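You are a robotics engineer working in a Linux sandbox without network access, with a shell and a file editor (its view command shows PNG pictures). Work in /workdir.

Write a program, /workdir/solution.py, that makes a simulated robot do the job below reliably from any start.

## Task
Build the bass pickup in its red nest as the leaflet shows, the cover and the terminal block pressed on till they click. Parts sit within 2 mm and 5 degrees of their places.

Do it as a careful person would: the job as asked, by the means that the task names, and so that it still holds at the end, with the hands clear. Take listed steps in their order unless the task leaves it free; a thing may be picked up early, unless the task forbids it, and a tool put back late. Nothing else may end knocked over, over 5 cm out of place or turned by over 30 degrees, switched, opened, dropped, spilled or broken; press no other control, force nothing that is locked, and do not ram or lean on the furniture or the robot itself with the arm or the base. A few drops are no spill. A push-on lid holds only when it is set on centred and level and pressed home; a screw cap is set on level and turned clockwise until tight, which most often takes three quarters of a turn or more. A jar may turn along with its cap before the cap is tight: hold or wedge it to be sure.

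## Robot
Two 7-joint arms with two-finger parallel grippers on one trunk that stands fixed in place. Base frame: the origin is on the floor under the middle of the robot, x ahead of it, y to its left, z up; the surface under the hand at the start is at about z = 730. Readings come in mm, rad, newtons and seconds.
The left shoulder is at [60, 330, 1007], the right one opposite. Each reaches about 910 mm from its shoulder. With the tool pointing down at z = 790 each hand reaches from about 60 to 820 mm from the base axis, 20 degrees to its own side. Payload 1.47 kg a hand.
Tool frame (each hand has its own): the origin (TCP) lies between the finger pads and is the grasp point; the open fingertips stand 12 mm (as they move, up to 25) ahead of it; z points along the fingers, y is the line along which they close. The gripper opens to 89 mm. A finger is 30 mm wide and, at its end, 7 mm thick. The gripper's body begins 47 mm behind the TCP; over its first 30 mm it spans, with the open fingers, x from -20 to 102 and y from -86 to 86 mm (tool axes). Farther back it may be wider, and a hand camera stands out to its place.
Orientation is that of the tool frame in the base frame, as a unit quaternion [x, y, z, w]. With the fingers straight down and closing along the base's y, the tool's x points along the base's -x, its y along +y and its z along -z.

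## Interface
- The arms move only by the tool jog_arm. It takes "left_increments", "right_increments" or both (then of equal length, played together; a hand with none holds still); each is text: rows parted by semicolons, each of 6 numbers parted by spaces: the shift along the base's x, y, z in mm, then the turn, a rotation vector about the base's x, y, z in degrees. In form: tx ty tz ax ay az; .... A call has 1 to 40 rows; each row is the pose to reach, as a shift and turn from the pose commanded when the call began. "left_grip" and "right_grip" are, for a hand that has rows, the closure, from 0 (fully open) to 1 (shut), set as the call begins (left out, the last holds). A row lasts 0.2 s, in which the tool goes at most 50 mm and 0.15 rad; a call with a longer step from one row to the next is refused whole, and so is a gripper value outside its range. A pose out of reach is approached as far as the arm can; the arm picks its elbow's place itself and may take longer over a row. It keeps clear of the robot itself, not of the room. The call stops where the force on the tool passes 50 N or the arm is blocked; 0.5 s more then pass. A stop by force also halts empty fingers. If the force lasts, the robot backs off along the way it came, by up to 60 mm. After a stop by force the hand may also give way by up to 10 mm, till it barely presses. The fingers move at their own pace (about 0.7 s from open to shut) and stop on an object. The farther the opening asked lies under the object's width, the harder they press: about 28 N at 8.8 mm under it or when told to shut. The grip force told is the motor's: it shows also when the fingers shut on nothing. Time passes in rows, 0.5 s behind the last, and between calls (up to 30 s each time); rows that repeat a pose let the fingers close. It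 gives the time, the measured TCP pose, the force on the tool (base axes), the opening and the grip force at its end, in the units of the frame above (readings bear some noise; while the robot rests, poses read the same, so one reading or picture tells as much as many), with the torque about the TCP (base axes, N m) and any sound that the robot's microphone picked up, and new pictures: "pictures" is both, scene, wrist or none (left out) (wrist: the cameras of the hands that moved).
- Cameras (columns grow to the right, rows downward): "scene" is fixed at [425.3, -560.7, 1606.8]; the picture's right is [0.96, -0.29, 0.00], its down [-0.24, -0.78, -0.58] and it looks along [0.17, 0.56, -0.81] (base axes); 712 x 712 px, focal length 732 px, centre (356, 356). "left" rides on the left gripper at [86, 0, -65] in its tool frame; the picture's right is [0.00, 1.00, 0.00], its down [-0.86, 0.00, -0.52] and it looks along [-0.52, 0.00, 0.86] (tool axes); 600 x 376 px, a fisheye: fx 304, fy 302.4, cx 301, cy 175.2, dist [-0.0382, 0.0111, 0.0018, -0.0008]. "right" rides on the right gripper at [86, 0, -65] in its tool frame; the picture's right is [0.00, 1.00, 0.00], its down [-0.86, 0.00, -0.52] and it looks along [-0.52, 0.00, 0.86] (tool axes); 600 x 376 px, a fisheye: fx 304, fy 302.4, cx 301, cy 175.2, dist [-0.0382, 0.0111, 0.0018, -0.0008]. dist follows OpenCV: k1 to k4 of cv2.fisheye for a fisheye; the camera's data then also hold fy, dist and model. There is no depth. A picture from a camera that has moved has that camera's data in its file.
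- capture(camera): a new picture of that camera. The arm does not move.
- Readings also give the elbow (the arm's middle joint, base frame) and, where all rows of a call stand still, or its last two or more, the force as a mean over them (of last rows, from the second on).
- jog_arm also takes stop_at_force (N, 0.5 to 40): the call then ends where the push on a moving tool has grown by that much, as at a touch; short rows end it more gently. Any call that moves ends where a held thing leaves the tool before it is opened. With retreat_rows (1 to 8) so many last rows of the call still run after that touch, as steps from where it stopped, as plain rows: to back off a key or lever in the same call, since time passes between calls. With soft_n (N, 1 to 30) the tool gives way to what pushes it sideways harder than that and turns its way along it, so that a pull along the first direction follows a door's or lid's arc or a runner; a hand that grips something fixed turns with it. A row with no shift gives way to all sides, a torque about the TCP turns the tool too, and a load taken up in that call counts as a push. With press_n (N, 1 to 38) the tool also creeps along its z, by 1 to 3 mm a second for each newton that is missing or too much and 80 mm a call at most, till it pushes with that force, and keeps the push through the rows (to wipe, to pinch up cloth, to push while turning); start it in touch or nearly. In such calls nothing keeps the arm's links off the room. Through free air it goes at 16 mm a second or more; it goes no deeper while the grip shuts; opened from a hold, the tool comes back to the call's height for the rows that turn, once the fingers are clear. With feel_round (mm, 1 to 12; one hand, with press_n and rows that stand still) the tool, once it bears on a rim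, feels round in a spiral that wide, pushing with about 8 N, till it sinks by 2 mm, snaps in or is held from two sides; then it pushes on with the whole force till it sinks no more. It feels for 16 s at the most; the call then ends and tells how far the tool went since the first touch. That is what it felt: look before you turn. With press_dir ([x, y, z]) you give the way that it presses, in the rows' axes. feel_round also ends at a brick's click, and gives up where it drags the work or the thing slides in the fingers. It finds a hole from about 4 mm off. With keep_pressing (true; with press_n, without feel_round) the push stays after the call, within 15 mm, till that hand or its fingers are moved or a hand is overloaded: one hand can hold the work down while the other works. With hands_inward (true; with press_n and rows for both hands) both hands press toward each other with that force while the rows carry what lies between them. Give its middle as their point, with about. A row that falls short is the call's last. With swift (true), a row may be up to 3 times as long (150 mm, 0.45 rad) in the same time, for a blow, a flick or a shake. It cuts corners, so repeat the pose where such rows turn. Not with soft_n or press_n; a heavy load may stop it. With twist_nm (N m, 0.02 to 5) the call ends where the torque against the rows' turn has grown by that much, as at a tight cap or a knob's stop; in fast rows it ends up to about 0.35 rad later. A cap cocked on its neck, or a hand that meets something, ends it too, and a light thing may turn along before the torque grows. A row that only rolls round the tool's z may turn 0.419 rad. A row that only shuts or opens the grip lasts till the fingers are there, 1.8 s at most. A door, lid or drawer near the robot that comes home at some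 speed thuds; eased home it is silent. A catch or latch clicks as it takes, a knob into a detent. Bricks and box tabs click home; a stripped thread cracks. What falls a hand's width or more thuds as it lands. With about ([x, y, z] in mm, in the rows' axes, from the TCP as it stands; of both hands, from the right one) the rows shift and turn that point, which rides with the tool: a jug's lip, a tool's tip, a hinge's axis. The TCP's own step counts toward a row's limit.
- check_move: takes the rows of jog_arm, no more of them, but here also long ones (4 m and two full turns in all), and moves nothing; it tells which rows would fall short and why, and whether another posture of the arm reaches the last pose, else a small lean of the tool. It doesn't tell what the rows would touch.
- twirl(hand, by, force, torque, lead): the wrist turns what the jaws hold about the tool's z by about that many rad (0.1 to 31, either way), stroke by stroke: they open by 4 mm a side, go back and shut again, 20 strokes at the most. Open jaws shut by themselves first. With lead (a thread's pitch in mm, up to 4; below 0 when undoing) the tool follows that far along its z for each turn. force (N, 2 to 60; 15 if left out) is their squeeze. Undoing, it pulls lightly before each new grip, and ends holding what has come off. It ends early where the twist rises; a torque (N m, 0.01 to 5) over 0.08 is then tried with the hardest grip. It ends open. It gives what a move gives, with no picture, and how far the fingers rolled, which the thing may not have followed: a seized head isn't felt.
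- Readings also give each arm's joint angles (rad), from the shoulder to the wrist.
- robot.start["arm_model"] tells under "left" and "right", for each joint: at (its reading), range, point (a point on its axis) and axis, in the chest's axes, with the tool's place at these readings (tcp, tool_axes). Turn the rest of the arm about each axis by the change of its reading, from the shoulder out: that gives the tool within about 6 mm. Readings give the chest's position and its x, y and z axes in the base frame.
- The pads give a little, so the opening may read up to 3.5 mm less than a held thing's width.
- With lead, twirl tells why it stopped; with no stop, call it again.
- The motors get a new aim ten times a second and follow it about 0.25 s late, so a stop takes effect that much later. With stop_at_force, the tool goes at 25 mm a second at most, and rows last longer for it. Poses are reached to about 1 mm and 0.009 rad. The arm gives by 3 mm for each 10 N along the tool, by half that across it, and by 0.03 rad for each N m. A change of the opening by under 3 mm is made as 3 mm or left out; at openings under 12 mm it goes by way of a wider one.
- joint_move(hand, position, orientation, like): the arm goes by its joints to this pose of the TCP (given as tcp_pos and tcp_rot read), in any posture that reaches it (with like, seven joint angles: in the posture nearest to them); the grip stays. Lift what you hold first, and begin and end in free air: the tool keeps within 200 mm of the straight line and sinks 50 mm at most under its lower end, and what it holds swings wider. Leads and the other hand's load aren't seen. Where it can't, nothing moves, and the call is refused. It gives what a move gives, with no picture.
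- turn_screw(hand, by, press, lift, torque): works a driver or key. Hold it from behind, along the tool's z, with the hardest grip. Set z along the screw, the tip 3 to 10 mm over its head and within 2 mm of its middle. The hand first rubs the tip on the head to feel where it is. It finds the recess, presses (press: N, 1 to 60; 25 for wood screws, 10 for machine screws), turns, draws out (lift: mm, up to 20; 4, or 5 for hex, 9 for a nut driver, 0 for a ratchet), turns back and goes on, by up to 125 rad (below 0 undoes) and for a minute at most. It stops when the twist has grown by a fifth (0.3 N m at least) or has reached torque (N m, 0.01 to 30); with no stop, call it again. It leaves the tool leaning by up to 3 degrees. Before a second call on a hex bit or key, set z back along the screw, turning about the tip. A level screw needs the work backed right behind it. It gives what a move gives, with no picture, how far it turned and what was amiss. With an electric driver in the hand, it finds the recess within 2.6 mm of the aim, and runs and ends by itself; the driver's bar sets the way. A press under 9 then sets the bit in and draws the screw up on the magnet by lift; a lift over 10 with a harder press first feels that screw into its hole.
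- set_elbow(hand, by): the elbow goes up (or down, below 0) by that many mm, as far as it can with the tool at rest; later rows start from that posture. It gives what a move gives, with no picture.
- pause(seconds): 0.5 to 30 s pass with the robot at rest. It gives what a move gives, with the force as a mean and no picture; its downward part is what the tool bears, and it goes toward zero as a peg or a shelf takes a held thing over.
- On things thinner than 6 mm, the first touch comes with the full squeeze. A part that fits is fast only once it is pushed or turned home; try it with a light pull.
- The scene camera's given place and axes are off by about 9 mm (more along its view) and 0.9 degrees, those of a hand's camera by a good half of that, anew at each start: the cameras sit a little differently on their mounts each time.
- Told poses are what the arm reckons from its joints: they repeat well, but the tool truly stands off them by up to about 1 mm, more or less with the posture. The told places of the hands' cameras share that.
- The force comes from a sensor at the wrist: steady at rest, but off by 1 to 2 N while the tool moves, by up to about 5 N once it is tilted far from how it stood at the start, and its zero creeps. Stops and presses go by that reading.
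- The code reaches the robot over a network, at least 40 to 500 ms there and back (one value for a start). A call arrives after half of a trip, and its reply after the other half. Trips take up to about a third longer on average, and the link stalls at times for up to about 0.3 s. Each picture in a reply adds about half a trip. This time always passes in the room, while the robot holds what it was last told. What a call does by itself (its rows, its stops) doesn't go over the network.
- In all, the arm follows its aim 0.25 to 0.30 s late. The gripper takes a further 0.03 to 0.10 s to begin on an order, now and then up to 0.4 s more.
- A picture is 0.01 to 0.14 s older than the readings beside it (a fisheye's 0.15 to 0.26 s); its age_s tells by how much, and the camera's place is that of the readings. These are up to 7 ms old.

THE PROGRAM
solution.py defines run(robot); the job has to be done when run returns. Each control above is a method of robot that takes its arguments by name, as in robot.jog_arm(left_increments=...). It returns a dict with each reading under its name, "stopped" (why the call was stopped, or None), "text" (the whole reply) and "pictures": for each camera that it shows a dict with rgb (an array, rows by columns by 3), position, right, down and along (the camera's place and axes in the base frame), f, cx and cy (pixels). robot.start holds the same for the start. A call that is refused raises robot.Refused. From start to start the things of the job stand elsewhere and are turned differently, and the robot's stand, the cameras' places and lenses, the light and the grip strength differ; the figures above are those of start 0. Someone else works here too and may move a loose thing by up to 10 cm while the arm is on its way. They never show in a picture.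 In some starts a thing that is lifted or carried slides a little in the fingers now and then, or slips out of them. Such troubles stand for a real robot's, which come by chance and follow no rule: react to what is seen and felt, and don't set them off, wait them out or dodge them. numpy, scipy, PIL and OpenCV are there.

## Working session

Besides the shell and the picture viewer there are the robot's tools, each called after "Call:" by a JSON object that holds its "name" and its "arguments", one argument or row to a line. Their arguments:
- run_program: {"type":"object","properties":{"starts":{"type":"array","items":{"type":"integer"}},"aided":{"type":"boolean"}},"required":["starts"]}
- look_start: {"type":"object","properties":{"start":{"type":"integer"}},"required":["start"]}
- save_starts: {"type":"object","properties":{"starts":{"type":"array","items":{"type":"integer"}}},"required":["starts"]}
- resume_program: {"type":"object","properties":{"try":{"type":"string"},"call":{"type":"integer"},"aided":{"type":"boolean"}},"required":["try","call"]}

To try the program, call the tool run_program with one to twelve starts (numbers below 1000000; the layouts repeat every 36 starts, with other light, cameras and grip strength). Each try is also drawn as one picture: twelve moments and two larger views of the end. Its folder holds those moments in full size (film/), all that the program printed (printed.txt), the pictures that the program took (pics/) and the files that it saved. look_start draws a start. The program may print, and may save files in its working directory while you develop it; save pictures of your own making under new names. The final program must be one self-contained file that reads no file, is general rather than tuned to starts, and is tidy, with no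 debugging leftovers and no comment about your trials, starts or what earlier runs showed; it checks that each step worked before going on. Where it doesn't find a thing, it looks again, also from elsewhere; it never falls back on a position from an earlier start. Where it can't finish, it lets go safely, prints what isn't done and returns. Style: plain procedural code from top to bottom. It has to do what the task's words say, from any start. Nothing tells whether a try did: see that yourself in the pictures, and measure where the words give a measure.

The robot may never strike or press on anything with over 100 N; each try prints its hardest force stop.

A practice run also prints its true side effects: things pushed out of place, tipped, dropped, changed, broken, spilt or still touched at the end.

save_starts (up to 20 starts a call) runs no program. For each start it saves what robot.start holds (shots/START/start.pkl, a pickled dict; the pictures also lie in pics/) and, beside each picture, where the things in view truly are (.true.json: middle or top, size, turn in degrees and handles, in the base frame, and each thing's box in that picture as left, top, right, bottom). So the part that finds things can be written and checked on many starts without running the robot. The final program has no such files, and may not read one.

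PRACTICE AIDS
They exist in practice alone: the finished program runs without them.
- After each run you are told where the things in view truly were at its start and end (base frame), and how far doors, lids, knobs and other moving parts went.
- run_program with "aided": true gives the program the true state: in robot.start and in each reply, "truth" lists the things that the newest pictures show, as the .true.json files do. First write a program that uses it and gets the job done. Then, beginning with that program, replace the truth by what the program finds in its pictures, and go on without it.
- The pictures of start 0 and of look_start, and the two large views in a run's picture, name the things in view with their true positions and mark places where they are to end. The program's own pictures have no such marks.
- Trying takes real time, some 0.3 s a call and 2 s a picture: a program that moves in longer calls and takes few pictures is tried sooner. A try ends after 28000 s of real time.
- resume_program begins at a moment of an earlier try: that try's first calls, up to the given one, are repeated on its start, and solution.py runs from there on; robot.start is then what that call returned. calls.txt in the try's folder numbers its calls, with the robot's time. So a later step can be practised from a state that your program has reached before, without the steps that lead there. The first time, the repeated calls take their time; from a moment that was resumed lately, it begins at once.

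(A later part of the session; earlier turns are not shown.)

```bash
cd /workdir && cat src/c_motion.py src/e_planning.py
```

```text
# ---------------------------------------------------------------- what is known

HANDS = ("right", "left")
SIDE = {"left": 1, "right": -1}
DOWN = turn(Y, 180)
MOUNT = frame((86.2, 0, -65), np.array([[0, 1, 0], [-0.8563, 0, -0.5165], [-0.5165, 0, 0.8563]]).T)
ELBOW_OUT = [-1.0, 1.5, 2.0, 1.96, -1.3, 1.95, -2.1]
FULL_OPEN = 89.0
ELBOW_ROOM = 695.0    # how far to the side of the nest an elbow may go, for the room's wall

session = {}    # the robot, and the hand that is at work
arms = {}       # for each hand: its last readings and its camera's calibration
bench = {}      # the nest, the mat and the fixed things around them
loose = {}      # for each kind, the poses of the parts that lie about
fitted = {}     # for each part that is in, its pose on the baseplate (the baseplate's on the nest)


def pose_in_nest(name):
    on_nest = bench["nest"] @ fitted["baseplate"]
    return on_nest if name == "baseplate" else on_nest @ fitted[name]


def assembly(berths={}):
    """Boxes for the nest and all that is in it, some kinds with a berth around them."""
    boxes = moved(bench["nest"], SOLIDS["nest"])
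    for name in fitted:
        boxes += moved(pose_in_nest(name), SOLIDS[kind_of(name)], berths.get(kind_of(name), 0) * (X + Y))
    return boxes


def others(kind, but):
    """The poses of the loose parts of a kind, except for one that lies at that pose."""
    return [pose for pose in loose[kind] if but is None or not np.allclose(pose[:2, 3], but[:2, 3])]


def obstacles(but=None):
    """Boxes for all that a hand could hit, except the loose part at that pose."""
    if "racks" not in bench:
        return [box(650, 0, 600, 800, 900, 1400)]
    boxes = bench["floors"] + bench["leaflet"] + bench["racks"] + assembly({"pole": 0.7, "cover": 3.5})
    boxes += moved(bench["nest"], SOLIDS["nest"][:1], (1.5, 1.5, 0))
    for kind in loose:
        boxes += [solid for pose in others(kind, but) for solid in moved(pose, SOLIDS[kind], (2.5, 2.5, 1.0))]
    return boxes


# ---------------------------------------------------------------- the arms

def fingertip(width):
    """How far the fingertips stand ahead of the TCP at an opening."""
    return np.sqrt(55 ** 2 - (width / 2 - 9) ** 2) - 29.6


def hand_boxes(narrow, wide):
    """Boxes, in the tool's frame, for all that the hand fills between two openings."""
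    tip = fingertip(np.clip(18, narrow, wide))
    boxes = [box(0, 0, -47, tip - 40, 40, wide + 72), box(0, 0, -77, -47, 42, 172), box(82, 0, -110, -47, 44, 50),
             box(0, 0, -140, -77, 90, 130), box(0, 0, -200, -140, 160, 160), box(0, 0, -320, -200, 220, 220)]
    inner = narrow / 2 + 0.3
    for outer, back, front in ((wide / 2 + 7.6, tip - 16.5, tip), (wide / 2 + 12.6, tip - 40, tip - 16)):
        boxes += [box(0, s * (inner + outer) / 2, back, front, 30, outer - inner) for s in (1, -1)]
    return boxes


def to_shoulder(hand, tools):
    """From the wrist to the shoulder, for one tool frame or a stack of them."""
    return np.array([60, 330 * SIDE[hand], 1007]) - (tools[..., :3, 3] - 246.8 * tools[..., :3, 2])


def to_elbow(hand, tools, outward):
    """From the wrist to the elbow, when that share of the arm's bend points out to the side."""
    way = to_shoulder(hand, tools)
    bend = np.sqrt(np.maximum(361 ** 2 - np.sum(way ** 2, -1, keepdims=True) / 4, 0))
    return 0.55 * way + outward * bend * SIDE[hand] * unit(np.cross(way, Z))


def elbow_room(hand, tools):
    """How much farther out the elbow could go."""
    out = 330 + SIDE[hand] * (to_elbow(hand, tools, 0.92) - to_shoulder(hand, tools))[..., 1]
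    return ELBOW_ROOM + (SIDE[hand] * bench["nest"][1, 3] if "nest" in bench else -145) - out


def wrist_angle(hand, tools):
    """The angle (degrees) that the last joint would take, with the elbow held out to the side."""
    elbow = to_elbow(hand, tools, 0.8)
    seen = np.arctan2(np.sum(elbow * tools[..., :3, 1], -1), np.sum(elbow * tools[..., :3, 0], -1))
    return (SIDE[hand] * np.degrees(seen) + 10.6) % 360 - 180


def strain(hand, tools):
    """How awkward tool frames are for an arm: zero at ease, infinite out of reach."""
    way = to_shoulder(hand, tools)
    span = np.linalg.norm(way, axis=-1)
    along = np.sum(way * tools[..., :3, 2], -1)
    stretch = np.hypot(along, np.sqrt(span ** 2 - along ** 2) - 76)
    wrist, room = np.abs(wrist_angle(hand, tools)), elbow_room(hand, tools)
    across = -SIDE[hand] * tools[..., 1, 3]
    cost = sum(np.maximum(excess, 0) ** 2 for excess in (
        (stretch - 615) / 20, (wrist - 130) / 15, (along / span - 0.3) / 0.2, (380 - span) / 40,
        (20 - room) / 12, (across - 180) / 25))
    beyond = (stretch > 641) | (wrist > 158) | (along > 0.65 * span) | (span < 300) | (room < 0) | (across > 230)
    return np.where(beyond | (tools[..., 2, 2] > -0.53), np.inf, cost)


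def note(reply):
    """Take over a reply's readings, and return a view for each hand camera's picture in it."""
    views = {}
    session["clicks"] += any(word in str(reply.get("heard")) for word in ("click", "snap"))
    for hand, arm in arms.items():
        arm.update(told=frame(reply[hand + "_tcp_pos"], Rotation.from_quat(reply[hand + "_tcp_rot"]).as_matrix()),
                   width=reply[hand + "_width"], squeeze=reply[hand + "_gripper_force"],
                   wrist=np.degrees(reply[hand + "_joint angles"][6]))
        picture = reply["pictures"].get(hand)
        if picture:
            views[hand] = {"hand": hand, "told": arm["told"], "width": arm["width"], "rgb": picture["rgb"],
                           "light": (picture["rgb"].astype(np.float32) / 255) ** 2.2,
                           "fx": picture["f"], "fy": picture["fy"], "cx": picture["cx"], "cy": picture["cy"],
                           "dist": list(picture["dist"])}
    return views


def tool(hand):
    return frame(arms[hand]["offset"]) @ arms[hand]["told"]


def aim(hand):
    """The pose that a hand was last told to take. The tool stands within a millimetre of it."""
    return frame(arms[hand]["offset"]) @ arms[hand]["aim"]


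def settle(hand, sent=None):
    """Keep track of a hand's aim: the pose that it was sent to, drawn toward the readings."""
    arm = arms[hand]
    arm["aim"] = arm["told"]
    if sent is not None:
        way, swing = (sent - tool(hand))[:3, 3], turn_between(tool(hand), sent)
        if np.linalg.norm(way) < 2 and np.linalg.norm(swing) < 1.5:
            arm["aim"] = frame(arm["told"][:3, 3] + 0.75 * way, (turn(swing, 0.75) @ arm["told"])[:3, :3])


def raised(pose, height, up=Z):
    return frame(height * up) @ pose


def between(start, goal, step=45.0):
    """Frames on the straight, shortest way to a goal, each within one row of the last."""
    way, swing = goal[:3, 3] - start[:3, 3], turn_between(start, goal)
    count = max(1, int(np.ceil(max(np.linalg.norm(way) / step, np.linalg.norm(swing) / 8))))
    return [frame(start[:3, 3] + way * k / count, (turn(swing, k / count) @ start)[:3, :3])
            for k in range(1, count + 1)]


def rows_text(start, frames):
    rows = [np.r_[pose[:3, 3] - start[:3, 3], turn_between(start, pose)] for pose in frames]
    return "; ".join(" ".join(f"{value:.3f}" for value in row) for row in rows)


def jog(hand, frames, opening=None, look=False, **options):
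    """Move a hand through frames. Returns the reply, with the view under "view" if one was asked for."""
    frames = list(frames) + [frames[-1]] * (2 if look else 0)
    if opening is not None:
        options[hand + "_grip"] = float(np.clip(1 - opening / FULL_OPEN, 0, 1))
    while True:
        frames = [pose for here, there in zip([aim(hand), *frames], frames) for pose in between(here, there, 48)]
        rows, frames = frames[:40], frames[40:]
        options[hand + "_increments"] = rows_text(aim(hand), rows)
        reply = session["robot"].jog_arm(pictures="wrist" if look and not frames else "none", **options)
        reply["view"] = note(reply).get(hand)
        settle(hand, None if reply["stopped"] or "press_n" in options else rows[-1])
        if not frames or reply["stopped"]:
            return reply


def route(hand, start, goal, wrist):
    """Frames from start to goal, with the hand turning the way round that its wrist allows."""
    swing = np.cross(start[:3, 2], goal[:3, 2])
    swing = unit(swing) * np.degrees(np.arctan2(np.linalg.norm(swing), start[:3, 2] @ goal[:3, 2]))
    twist = heading((turn(swing, 1) @ start)[:3, :3].T @ goal[:3, 0])
    twist += 360 * round((SIDE[hand] * (wrist - wrist_angle(hand, goal)) - twist) / 360)
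    way = goal[:3, 3] - start[:3, 3]
    count = int(max(np.linalg.norm(way) / 40, (abs(twist) + np.linalg.norm(swing)) / 7.9)) + 1
    return np.array([frame(start[:3, 3] + way * part, (turn(swing, part) @ start @ turn(Z, twist * part))[:3, :3])
                     for part in np.arange(count + 1) / count])


def safe_route(hand, goal, boxes):
    """A route that rises over all in its way, and swerves toward the robot round what is too tall."""
    start = aim(hand)
    straight = route(hand, start, goal, arms[hand]["wrist"])
    boxes, around = moved(frame(), boxes, 5.0), obstacles()
    choices = []
    for swerve in (0, 40, 80, 130):
        path = straight.copy()
        path[:, 0, 3] -= swerve * np.sin(np.linspace(0, np.pi, len(path))) ** 0.5
        needed = path[:, 2, 3] + lift_needed(path, boxes, around) + 6
        needed = ndimage.maximum_filter1d(np.maximum(needed, path[:, 2, 3]), 3, mode="nearest")
        path[:, 2, 3] = np.minimum(np.maximum.accumulate(needed), np.maximum.accumulate(needed[::-1])[::-1])
        excess = path[:, 2, 3].max() - straight[:, 2, 3].max()
        choices.append((max(excess - 60, 0) + 0.1 * swerve + 20 * np.isinf(strain(hand, path)).sum(), path))
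        if choices[-1][0] <= 0.1 * swerve:
            break
    path = min(choices, key=lambda choice: choice[0])[1]
    frames = between(start, path[0], 15) + [path[0]] if path[0][2, 3] > start[2, 3] + 0.5 else []
    for here, there in zip(path[:-1], path[1:]):
        frames += between(here, there)
    return frames + (between(path[-1], goal, 20) if path[-1][2, 3] > goal[2, 3] + 0.01 else [])


def travel(hand, goal, opening=None, load=(), look=False):
    """Bring a hand to a goal through free air, after the other hand has made room. It stops if its load falls."""
    other = session.get("hand")
    session["hand"] = hand
    if other not in (None, hand):
        park(other)
    width = arms[hand]["width"]
    boxes = hand_boxes(*sorted((width, width if opening is None else opening))) + list(load)
    for _ in range(3):
        reply = jog(hand, safe_route(hand, goal, boxes), opening, look)
        if not reply["stopped"] or (load and arms[hand]["width"] < width - 2.5):
            return reply
        jog(hand, between(aim(hand), frame((-15, 0, 35)) @ aim(hand), 10))
    raise RuntimeError(reply["stopped"])


def park(hand):
    """Take an empty hand out to its own side, turning it only as far as needed."""
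    goals = np.array([shift(x, y * SIDE[hand], 950) @ turn(Z, yaw) @ DOWN
                      for x, y, yaw in product((420, 490, 560, 630), (470, 440), range(0, 360, 15))])
    turning = np.abs(wrist_angle(hand, goals) - arms[hand]["wrist"])
    goal = goals[np.argmin(strain(hand, goals) + turning / 40 + goals[:, 0, 3] / 150 - np.abs(goals[:, 1, 3]) / 50)]
    width = arms[hand]["width"]
    jog(hand, safe_route(hand, goal, hand_boxes(width, width)))


def viewpoint(hands, point, distance, sights=(Z,), yaw=None):
    """The hand and the tool frame that best see a point from one of these directions, and from about that yaw."""
    choices = []
    for hand in hands:
        across = unit(np.cross(Z, to_shoulder(hand, frame(point))))
        for tilt, angle, aside in product((0, 10, 20, 30, 40), range(0, 360, 15), (0, -22, 22)):
            pose = turn(across, tilt) @ turn(Z, angle) @ DOWN
            aim = pose @ MOUNT @ turn(X, 4) @ turn(Y, aside) @ shift(z=distance)
            pose[:3, 3] = point - aim[:3, 3]
            off = np.degrees(np.arccos(np.clip(np.max(unit(sights) @ -aim[:3, 2]), -1, 1)))
            away = (np.linalg.norm(turn_between(tool(hand), pose)) / 150 if yaw is None
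                    else abs((angle - yaw + 180) % 360 - 180) / 20)
            choices.append((strain(hand, pose) + tilt / 10 + abs(aside) / 12 + (off / 22) ** 2 + away
                            + (0 if hand == session.get("hand") else 1), hand, pose))
    clear = lift_needed(np.array([pose for _, _, pose in choices]), hand_boxes(12, FULL_OPEN), obstacles()) < -12
    cost, hand, pose = min(((cost if ok else np.inf, hand, pose) for (cost, hand, pose), ok in zip(choices, clear)),
                           key=lambda choice: choice[0])
    return (hand, pose) if np.isfinite(cost) else (None, None)


def get_ready(robot):
    """Take the first readings and swing both elbows out, which lets each hand cross the middle."""
    for known in (session, arms, bench, loose, fitted):
        known.clear()
    session.update(robot=robot, failed=[], askew=[], clicks=0)
    for hand in HANDS:
        arms[hand] = {"offset": np.zeros(3), "mount": MOUNT}
    note(robot.start)
    for hand, place in (("right", [480, -370, 980]), ("left", [540, 200, 980])):
        note(robot.joint_move(hand=hand, position=place, orientation=[0, 1, 0, 0], like=ELBOW_OUT))
        settle(hand)


def survey_pose(hand, x, y, z):
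    """The tool frame that has a hand's camera look down on the bench from that place."""
    pose = turn(Z, 90 * SIDE[hand]) @ turn(Y, 15) @ DOWN
    pose[:3, 3] = np.array([x, y, z]) - (pose @ MOUNT)[:3, 3]
    return pose


# ---------------------------------------------------------------- planning a move

# How far the fingertips may reach down a part's side, the deepest first.
DEPTHS = {"baseplate": (4.2,), "spacer": (4.5, 4.0), "magnet": (4.5, 3.3), "cream": (10, 7, 4.5),
          "black": (10, 7, 4.5), "pole": (8.2, 12, 16), "cover": (14, 9), "block": (10.5, 8.5, 6.5),
          "pair of pins": (11,)}
SEAT_TILTS = (0, 7, 14, 20, 26, 33, -7, -14)
TILTS = SEAT_TILTS + (40, 46, -20, -27)
FLIP_TILTS = (48, 52, 56, -22, -26, -30, -34)
# Tipped about its length by this much, a slim part falls onto its face when it is let go.
TOPPLING = {"spacer": 34, "magnet": 52, "cream": 52, "black": 52}


def may_fall_short(kind):
    """How far short of their depth the floor may stop the fingertips."""
    return 2.4 if kind == "baseplate" else 0.8


def snug_opening(width):
    return max(width + 4.5, 12.5)


def on_fingertips(spin, tilt, opening):
    """The tool frame that has the lowest edge of the fingertips at the origin."""
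    return turn(Z, spin) @ turn(Y, tilt) @ DOWN @ shift(15 * np.sign(tilt), 0, -fingertip(opening))


def grasps(kind, pose, tilts, crosswise=False):
    """The ways to hold a part that lies as in this pose: costs, tool frames in the part's frame, and its width.

    A positive tilt leans the hand so that its camera rises."""
    rest = inverse(lying(pose)) @ turn(Z, 90 * crosswise)
    length, width, height = np.abs(rest[:3, :3].T) @ SIZE[kind]
    face = np.stack(np.meshgrid(np.arange(0.5 - length / 2, length / 2), [0],
                                np.arange(0.25 - height / 2, height / 2, 0.5)), -1).reshape(-1, 3)
    if kind == "pole":
        face = face[np.abs(face[:, 2 if roll_of(pose) else 0]) < 1.3]
    farthest, step = (16, 8) if length > 30 else (14, 2) if length >= 10 else (12 if crosswise else 8, 4)
    found = []
    for tilt in tilts:
        slope = abs(np.sin(np.radians(tilt)))
        for depth in (d for d in DEPTHS[kind] if d < height):
            anchor = min(15, 0.4 * depth / max(slope, 1e-3))
            for offset in range(-farthest, farthest + 1, step):
                hold = (shift(offset, 0, height / 2 - depth + anchor * slope) @ turn(Y, tilt) @ DOWN
                        @ shift(np.sign(tilt) * (15 - anchor), 0, -fingertip(width)))
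                on_pad = carry(inverse(hold), face)
                on_pad = (np.abs(on_pad[:, 0]) < 15) & (on_pad[:, 2] < fingertip(width))
                if on_pad.sum() >= 16:
                    cost = (60 / on_pad.sum() + abs(face[on_pad, 0].mean()) / 6 + abs(offset) / 20
                            + (tilt / 12) ** 2 * (1 if tilt > 0 else 2))
                    found += [(cost, rest @ hold), (cost, rest @ turn(Z, 180) @ hold)]
    return np.array([cost for cost, _ in found]), np.array([hold for _, hold in found]), width


def take_cost(hand, takes):
    """Strain, turning from where the hand is, and a penalty near grasps that have failed."""
    def angle_from(other):
        return np.degrees(np.arccos(np.clip((np.sum(takes[..., :3, :3] * other[:3, :3], (-1, -2)) - 1) / 2, -1, 1)))

    cost = np.maximum(strain(hand, takes), strain(hand, raised(takes, 40)))
    cost = cost + angle_from(tool(hand)) / 200 + (0 if hand == session.get("hand") else 0.6)
    for failed in session["failed"]:
        near = np.linalg.norm(takes[..., :3, 3] - failed[:3, 3], axis=-1) + angle_from(failed)
        cost = cost + 6 * np.exp(-near / 8)
    return cost


def best_move(kind, pose, ways, goals, goal_costs, slide, skew=0):
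    """The cheapest way for one hand to take a part and let it go at most `slide` above one of the goals.

    With a skew, the jaws come down at that angle to the part and turn it as they shut."""
    costs, holds, width = ways
    rest, squared = obstacles(but=pose), pose @ turn(Z, skew)
    best = {"cost": np.inf}
    if not len(goals) or (skew and lift_needed(raised(squared, 2)[None], SOLIDS[kind], rest[2:])[0] > 0):
        return best
    wide = width / np.cos(np.radians(skew)) + 36 * abs(np.tan(np.radians(skew))) + 10
    openings = (min(wide, FULL_OPEN),) * 2 if skew else (wide, snug_opening(width))
    spins = spins_of(kind)[:12] if kind == "pole" and not roll_of(pose) else np.array([frame()])
    takes = (squared @ spins)[None] @ holds[:, None]
    take_costs = np.array([take_cost(hand, takes) for hand in HANDS]) + costs[:, None] + abs(skew) / 5
    bounds = take_costs.min(2)
    for h, g in zip(*np.unravel_index(np.argsort(bounds, axis=None), bounds.shape)):
        if bounds[h, g] + goal_costs.min() >= best["cost"]:
            break
        puts = goals @ holds[g]
        put_costs = goal_costs + np.maximum(strain(HANDS[h], puts), strain(HANDS[h], raised(puts, 25)))
        if bounds[h, g] + put_costs.min() >= best["cost"]:
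            continue
        lifts = np.array([lift_needed(takes[g], hand_boxes(width, opening), rest[2:]) for opening in openings])
        short = np.maximum(lift_needed(takes[g], hand_boxes(width, width + 2), bench["floors"]) + 0.4, 0)
        options = np.where((lifts < -0.4) & (short <= may_fall_short(kind)),
                           take_costs[h, g] + 2 * short + [[0], [2]], np.inf)
        o, s = np.unravel_index(options.argmin(), options.shape)
        keep = np.flatnonzero(options[o, s] + put_costs < best["cost"])
        if not len(keep):
            continue
        drops = np.maximum(lift_needed(puts[keep], hand_boxes(width, snug_opening(width)), rest) + 0.4, 0)
        totals = np.where(drops <= slide, options[o, s] + put_costs[keep] + drops * 2 / (slide + 1), np.inf)
        k = totals.argmin()
        if totals[k] < best["cost"]:
            best = {"cost": totals[k], "hand": HANDS[h], "take": takes[g, s], "up": resting(kind, pose)[0][:3, 2],
                    "opening": openings[o], "grasp": holds[g], "width": width,
                    "goal": goals[keep[k]], "drop": drops[k], "seat": False}
    return best


def seat_of(name):
    return (bench["nest"] if name == "baseplate" else pose_in_nest("baseplate")) @ SEATS[name]


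def free_spots(name, pose, roll):
    """Poses on the bare mat, with their costs, from which the next move of a part with this roll is easy."""
    kind = kind_of(name)
    level = bench["nest"][2, 3] - NEST_HEIGHT
    rest = obstacles(but=pose)
    points = level_grid((420, 720, -320, 321), level + 4, 10.0).reshape(-1, 3)
    room = np.minimum(gap_to(points, rest[2:]), bare_around(points))
    awkward = np.maximum(45 - room, 0) / 10 + np.hypot(points[:, 0] - 520, points[:, 1] / 2) / 80
    chosen = []
    for k in np.argsort(np.where(room > 20, awkward, np.inf))[:np.sum(room > 20)]:
        if len(chosen) < 40 and all(np.linalg.norm(points[k] - points[j]) > 28 for j in chosen):
            chosen.append(k)
    rolled = turn(Y, roll)
    goals = np.array([shift(*points[k, :2], level + half_height(kind, rolled)) @ turn(Z, yaw) @ rolled
                      for k in chosen for yaw in range(0, 360, 30)]).reshape(-1, 4, 4)
    seat = seat_of(name)
    hands = HANDS if roll else [min(HANDS, key=lambda hand: np.linalg.norm(to_shoulder(hand, seat @ DOWN)))]
    hold_costs, holds, width = grasps(kind, rolled, (52,) if roll else (0,))
    onward = np.full(len(goals), np.inf)
    for hold in [hold for hold in holds[np.argsort(hold_costs)] if (turn(Y, max(roll - 90, 0)) @ hold)[2, 2] < 0][:2]:
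        clear = lift_needed(goals @ hold, hand_boxes(width, width + 14), rest) < 0
        onward = np.minimum(onward, np.where(clear, np.min([strain(hand, goals @ hold) for hand in hands], 0), np.inf))
    corners = corners_of(kind) @ goals[:, :3, :3].transpose(0, 2, 1) + goals[:, None, :3, 3]
    free = (bare_around(corners).min(1) > 2) & (lift_needed(goals, moved(frame(), SOLIDS[kind][:1], 5), rest[2:]) < 0)
    costs = np.repeat(awkward[chosen], 12) + onward + np.where(free, 0, np.inf)
    return goals[np.isfinite(costs)], costs[np.isfinite(costs)]


def laid(kind, spots, tipped):
    """The poses that a part has when it is tipped at these spots, where it would stand upright."""
    return raised(spots @ tipped, half_height(kind, tipped) - SIZE[kind][2] / 2)


def plan_righting(name, pose):
    """A move that topples a slim part from its side onto a face, or else brings it where there is room for that."""
    kind, by_ends = kind_of(name), kind_of(name) == "spacer"
    spots, costs = free_spots(name, pose, 0)
    moves = [best_move(kind, way, grasps(kind, way, SEAT_TILTS, by_ends),
                       laid(kind, spots, turn(X, TOPPLING[kind] * np.sign(way[2, 1]))), costs, 2.0)
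             for way in (pose, pose @ turn(X, 180))]
    elsewhere = costs + 20 * (np.linalg.norm(spots[:, :2, 3] - pose[:2, 3], axis=1) < 40)
    moves.append(best_move(kind, pose, grasps(kind, pose, TILTS), laid(kind, spots, lying(pose)), elsewhere + 30, 2.0))
    move = min(moves, key=lambda move: move["cost"])
    return move if np.isfinite(move["cost"]) else None


def plan_from(name, pose):
    """The next move for a part: to its seat if a hand can do that well, else to a better pose on the mat."""
    kind, roll = kind_of(name), roll_of(pose)
    if on_side(pose):
        return plan_righting(name, pose)
    if roll:
        goals, costs = free_spots(name, pose, roll - 90)
        short = goals @ turn(Y, 12 if kind == "block" else 7)
        short[:, 2, 3] += 1.0
        onward = best_move(kind, pose, grasps(kind, pose, FLIP_TILTS), np.concatenate([goals, short]),
                           np.r_[costs, costs + 2], 3.0 if kind == "block" else 1.5)
        if np.isfinite(onward["cost"]):
            return onward
    else:
        seats = seat_of(name) @ spins_of(kind)
        onward = best_move(kind, pose, grasps(kind, pose, SEAT_TILTS), seats, np.zeros(len(seats)), SLIDE[kind])
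        onward["seat"] = True
        if onward["cost"] < 10:
            return onward
    usual, (goals, costs) = grasps(kind, pose, TILTS), free_spots(name, pose, roll)
    moves = [best_move(kind, pose, usual, goals, costs + 3, 1.0), onward]
    if min(move["cost"] for move in moves) > 15:
        if kind in ("block", *BARS):
            moves.append(best_move(kind, pose, grasps(kind, pose, TILTS, True), goals, costs + 3, 1.0))
        if kind == "baseplate":
            hold_costs, holds, width = grasps("pair of pins", pose, TILTS)
            by_pins = [(hold_costs, shift(MIDDLE + end, 0, 10) @ holds, width) for end in (PIN, -PIN)]
            moves += [best_move(kind, pose, ways, goals, costs + 3, 1.0) for ways in by_pins]
        if is_slim(kind):
            moves += [best_move(kind, pose, usual, goals, costs + 3, 1.0, skew) for skew in (-15, 15, -30, 30, -45, 45)]
    move = min(moves, key=lambda move: move["cost"])
    return move if np.isfinite(move["cost"]) else None


def plan_by_ends(name, pose):
    """A move that lifts a bar off the nest by its ends, which works even when it is wedged in a pocket; or None."""
    kind, lie = kind_of(name), lying(pose)
    if abs(pose[2, 0]) < 0.12:
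        pose = frame(pose[:3, 3]) @ turn(Z, heading(pose[:3, 0])) @ lie
    if gap_to(pose[None, :3, 3], moved(pose_in_nest("baseplate"), SOLIDS["baseplate"][:1]))[0] < 2.5:
        pose = raised(pose, max(seat_of(name)[2, 3] + 1 - pose[2, 3], 0))
    spots, costs = free_spots(name, pose, 0)
    move = best_move(kind, pose, grasps(kind, pose, TILTS, True), laid(kind, spots, lie), costs, 1.0)
    return move if move["cost"] < 9 else None


def plan(name, pose):
    """The next move for a part, or None. The jaws can square a slim part that is tipped about its length."""
    kind = kind_of(name)
    if not is_slim(kind):
        return plan_from(name, pose)
    rest, _ = resting(kind, pose)
    bank = np.degrees(np.arctan2(rest[2, 1], rest[2, 2]))
    squared = pose @ turn(X, -bank)
    move = plan_by_ends(name, squared) if kind in BARS and over_nest(pose[:3, 3]) else None
    if move is None and abs(bank) > 15 and kind != "spacer":
        move = plan_from(name, pose)
    return move or plan_from(name, squared)


def plan_aside(name, move, held, origin):
    """A pose on the mat at which a hand can let go of the part that it holds; at worst, the one that it came from."""
    goals, costs = free_spots(name, None, 0)
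    goals, costs = np.concatenate([goals, [origin]]), np.r_[costs, 30]
    puts = goals @ inverse(held)
    drops = lift_needed(puts, hand_boxes(move["width"], move["width"] + 12), obstacles())
    return goals[np.argmin(costs + np.minimum(strain(move["hand"], puts), 99) + 10 * np.maximum(drops, 0))]


def plan_push(kind, pose):
    """A hand, a frame for its shut fingertips behind a part, and a level shift that shoves the part into the clear."""
    rest, fixed, shut = obstacles(but=pose), bench["leaflet"] + bench["racks"] + assembly(), hand_boxes(0, 0)
    _, holds, width = grasps(kind, pose, (0,))
    rested, sizes = resting(kind, pose)
    ways = list(product((11, 19, 27), (0, 4, -4), range(0, 360, 90), (0, 15, 30)))
    fingers = np.array([shift(-back, aside) @ on_fingertips(spin, tilt, 0) for back, aside, spin, tilt in ways])
    best = (np.inf, None)
    for quarter, length in product(range(4), (30, 60, 90, 120)):
        facing = frame(pose[:3, 3]) @ turn(Z, heading(rested[:3, 1]) - 90 + 90 * quarter)
        tips = facing @ shift(-sizes[quarter % 2] / 2) @ fingers
        steps = [frame(facing[:3, 0] * length * part) for part in (0.25, 0.5, 0.75, 1)]
        path = steps @ shift(*-6 * facing[:3, 0]) @ pose
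        bumps = [lift_needed(path, moved(frame(), SOLIDS[kind][:1], -2), boxes).max() for boxes in (rest[2:], fixed)]
        cramped = lift_needed(path[-1] @ holds[:1], hand_boxes(width, min(width + 24, FULL_OPEN)), fixed)[0]
        falls = on_mat(pose[:3, 3]) and not on_mat(path[-1][:3, 3], 25)
        cost = np.maximum([*bumps, cramped, falls], 0) @ (0.5, 3, 1, 20) + length / 20 + length * facing[0, 0] / 60
        if cost >= best[0]:
            continue
        blocked = np.max([lift_needed(tips, shut, rest + moved(pose, SOLIDS[kind], 1.0)),
                          *[lift_needed(step @ tips, shut, rest) for step in steps]], 0) > 0
        for hand in HANDS:
            costs = np.where(blocked, np.inf, cost + np.abs(ways) @ (0.1, 0.2, 0, 0.1) + take_cost(hand, tips)
                             + strain(hand, steps[-1] @ tips))
            if costs.min() < best[0]:
                best = (costs.min(), (hand, tips[costs.argmin()], steps[-1]))
    return best[1]
```

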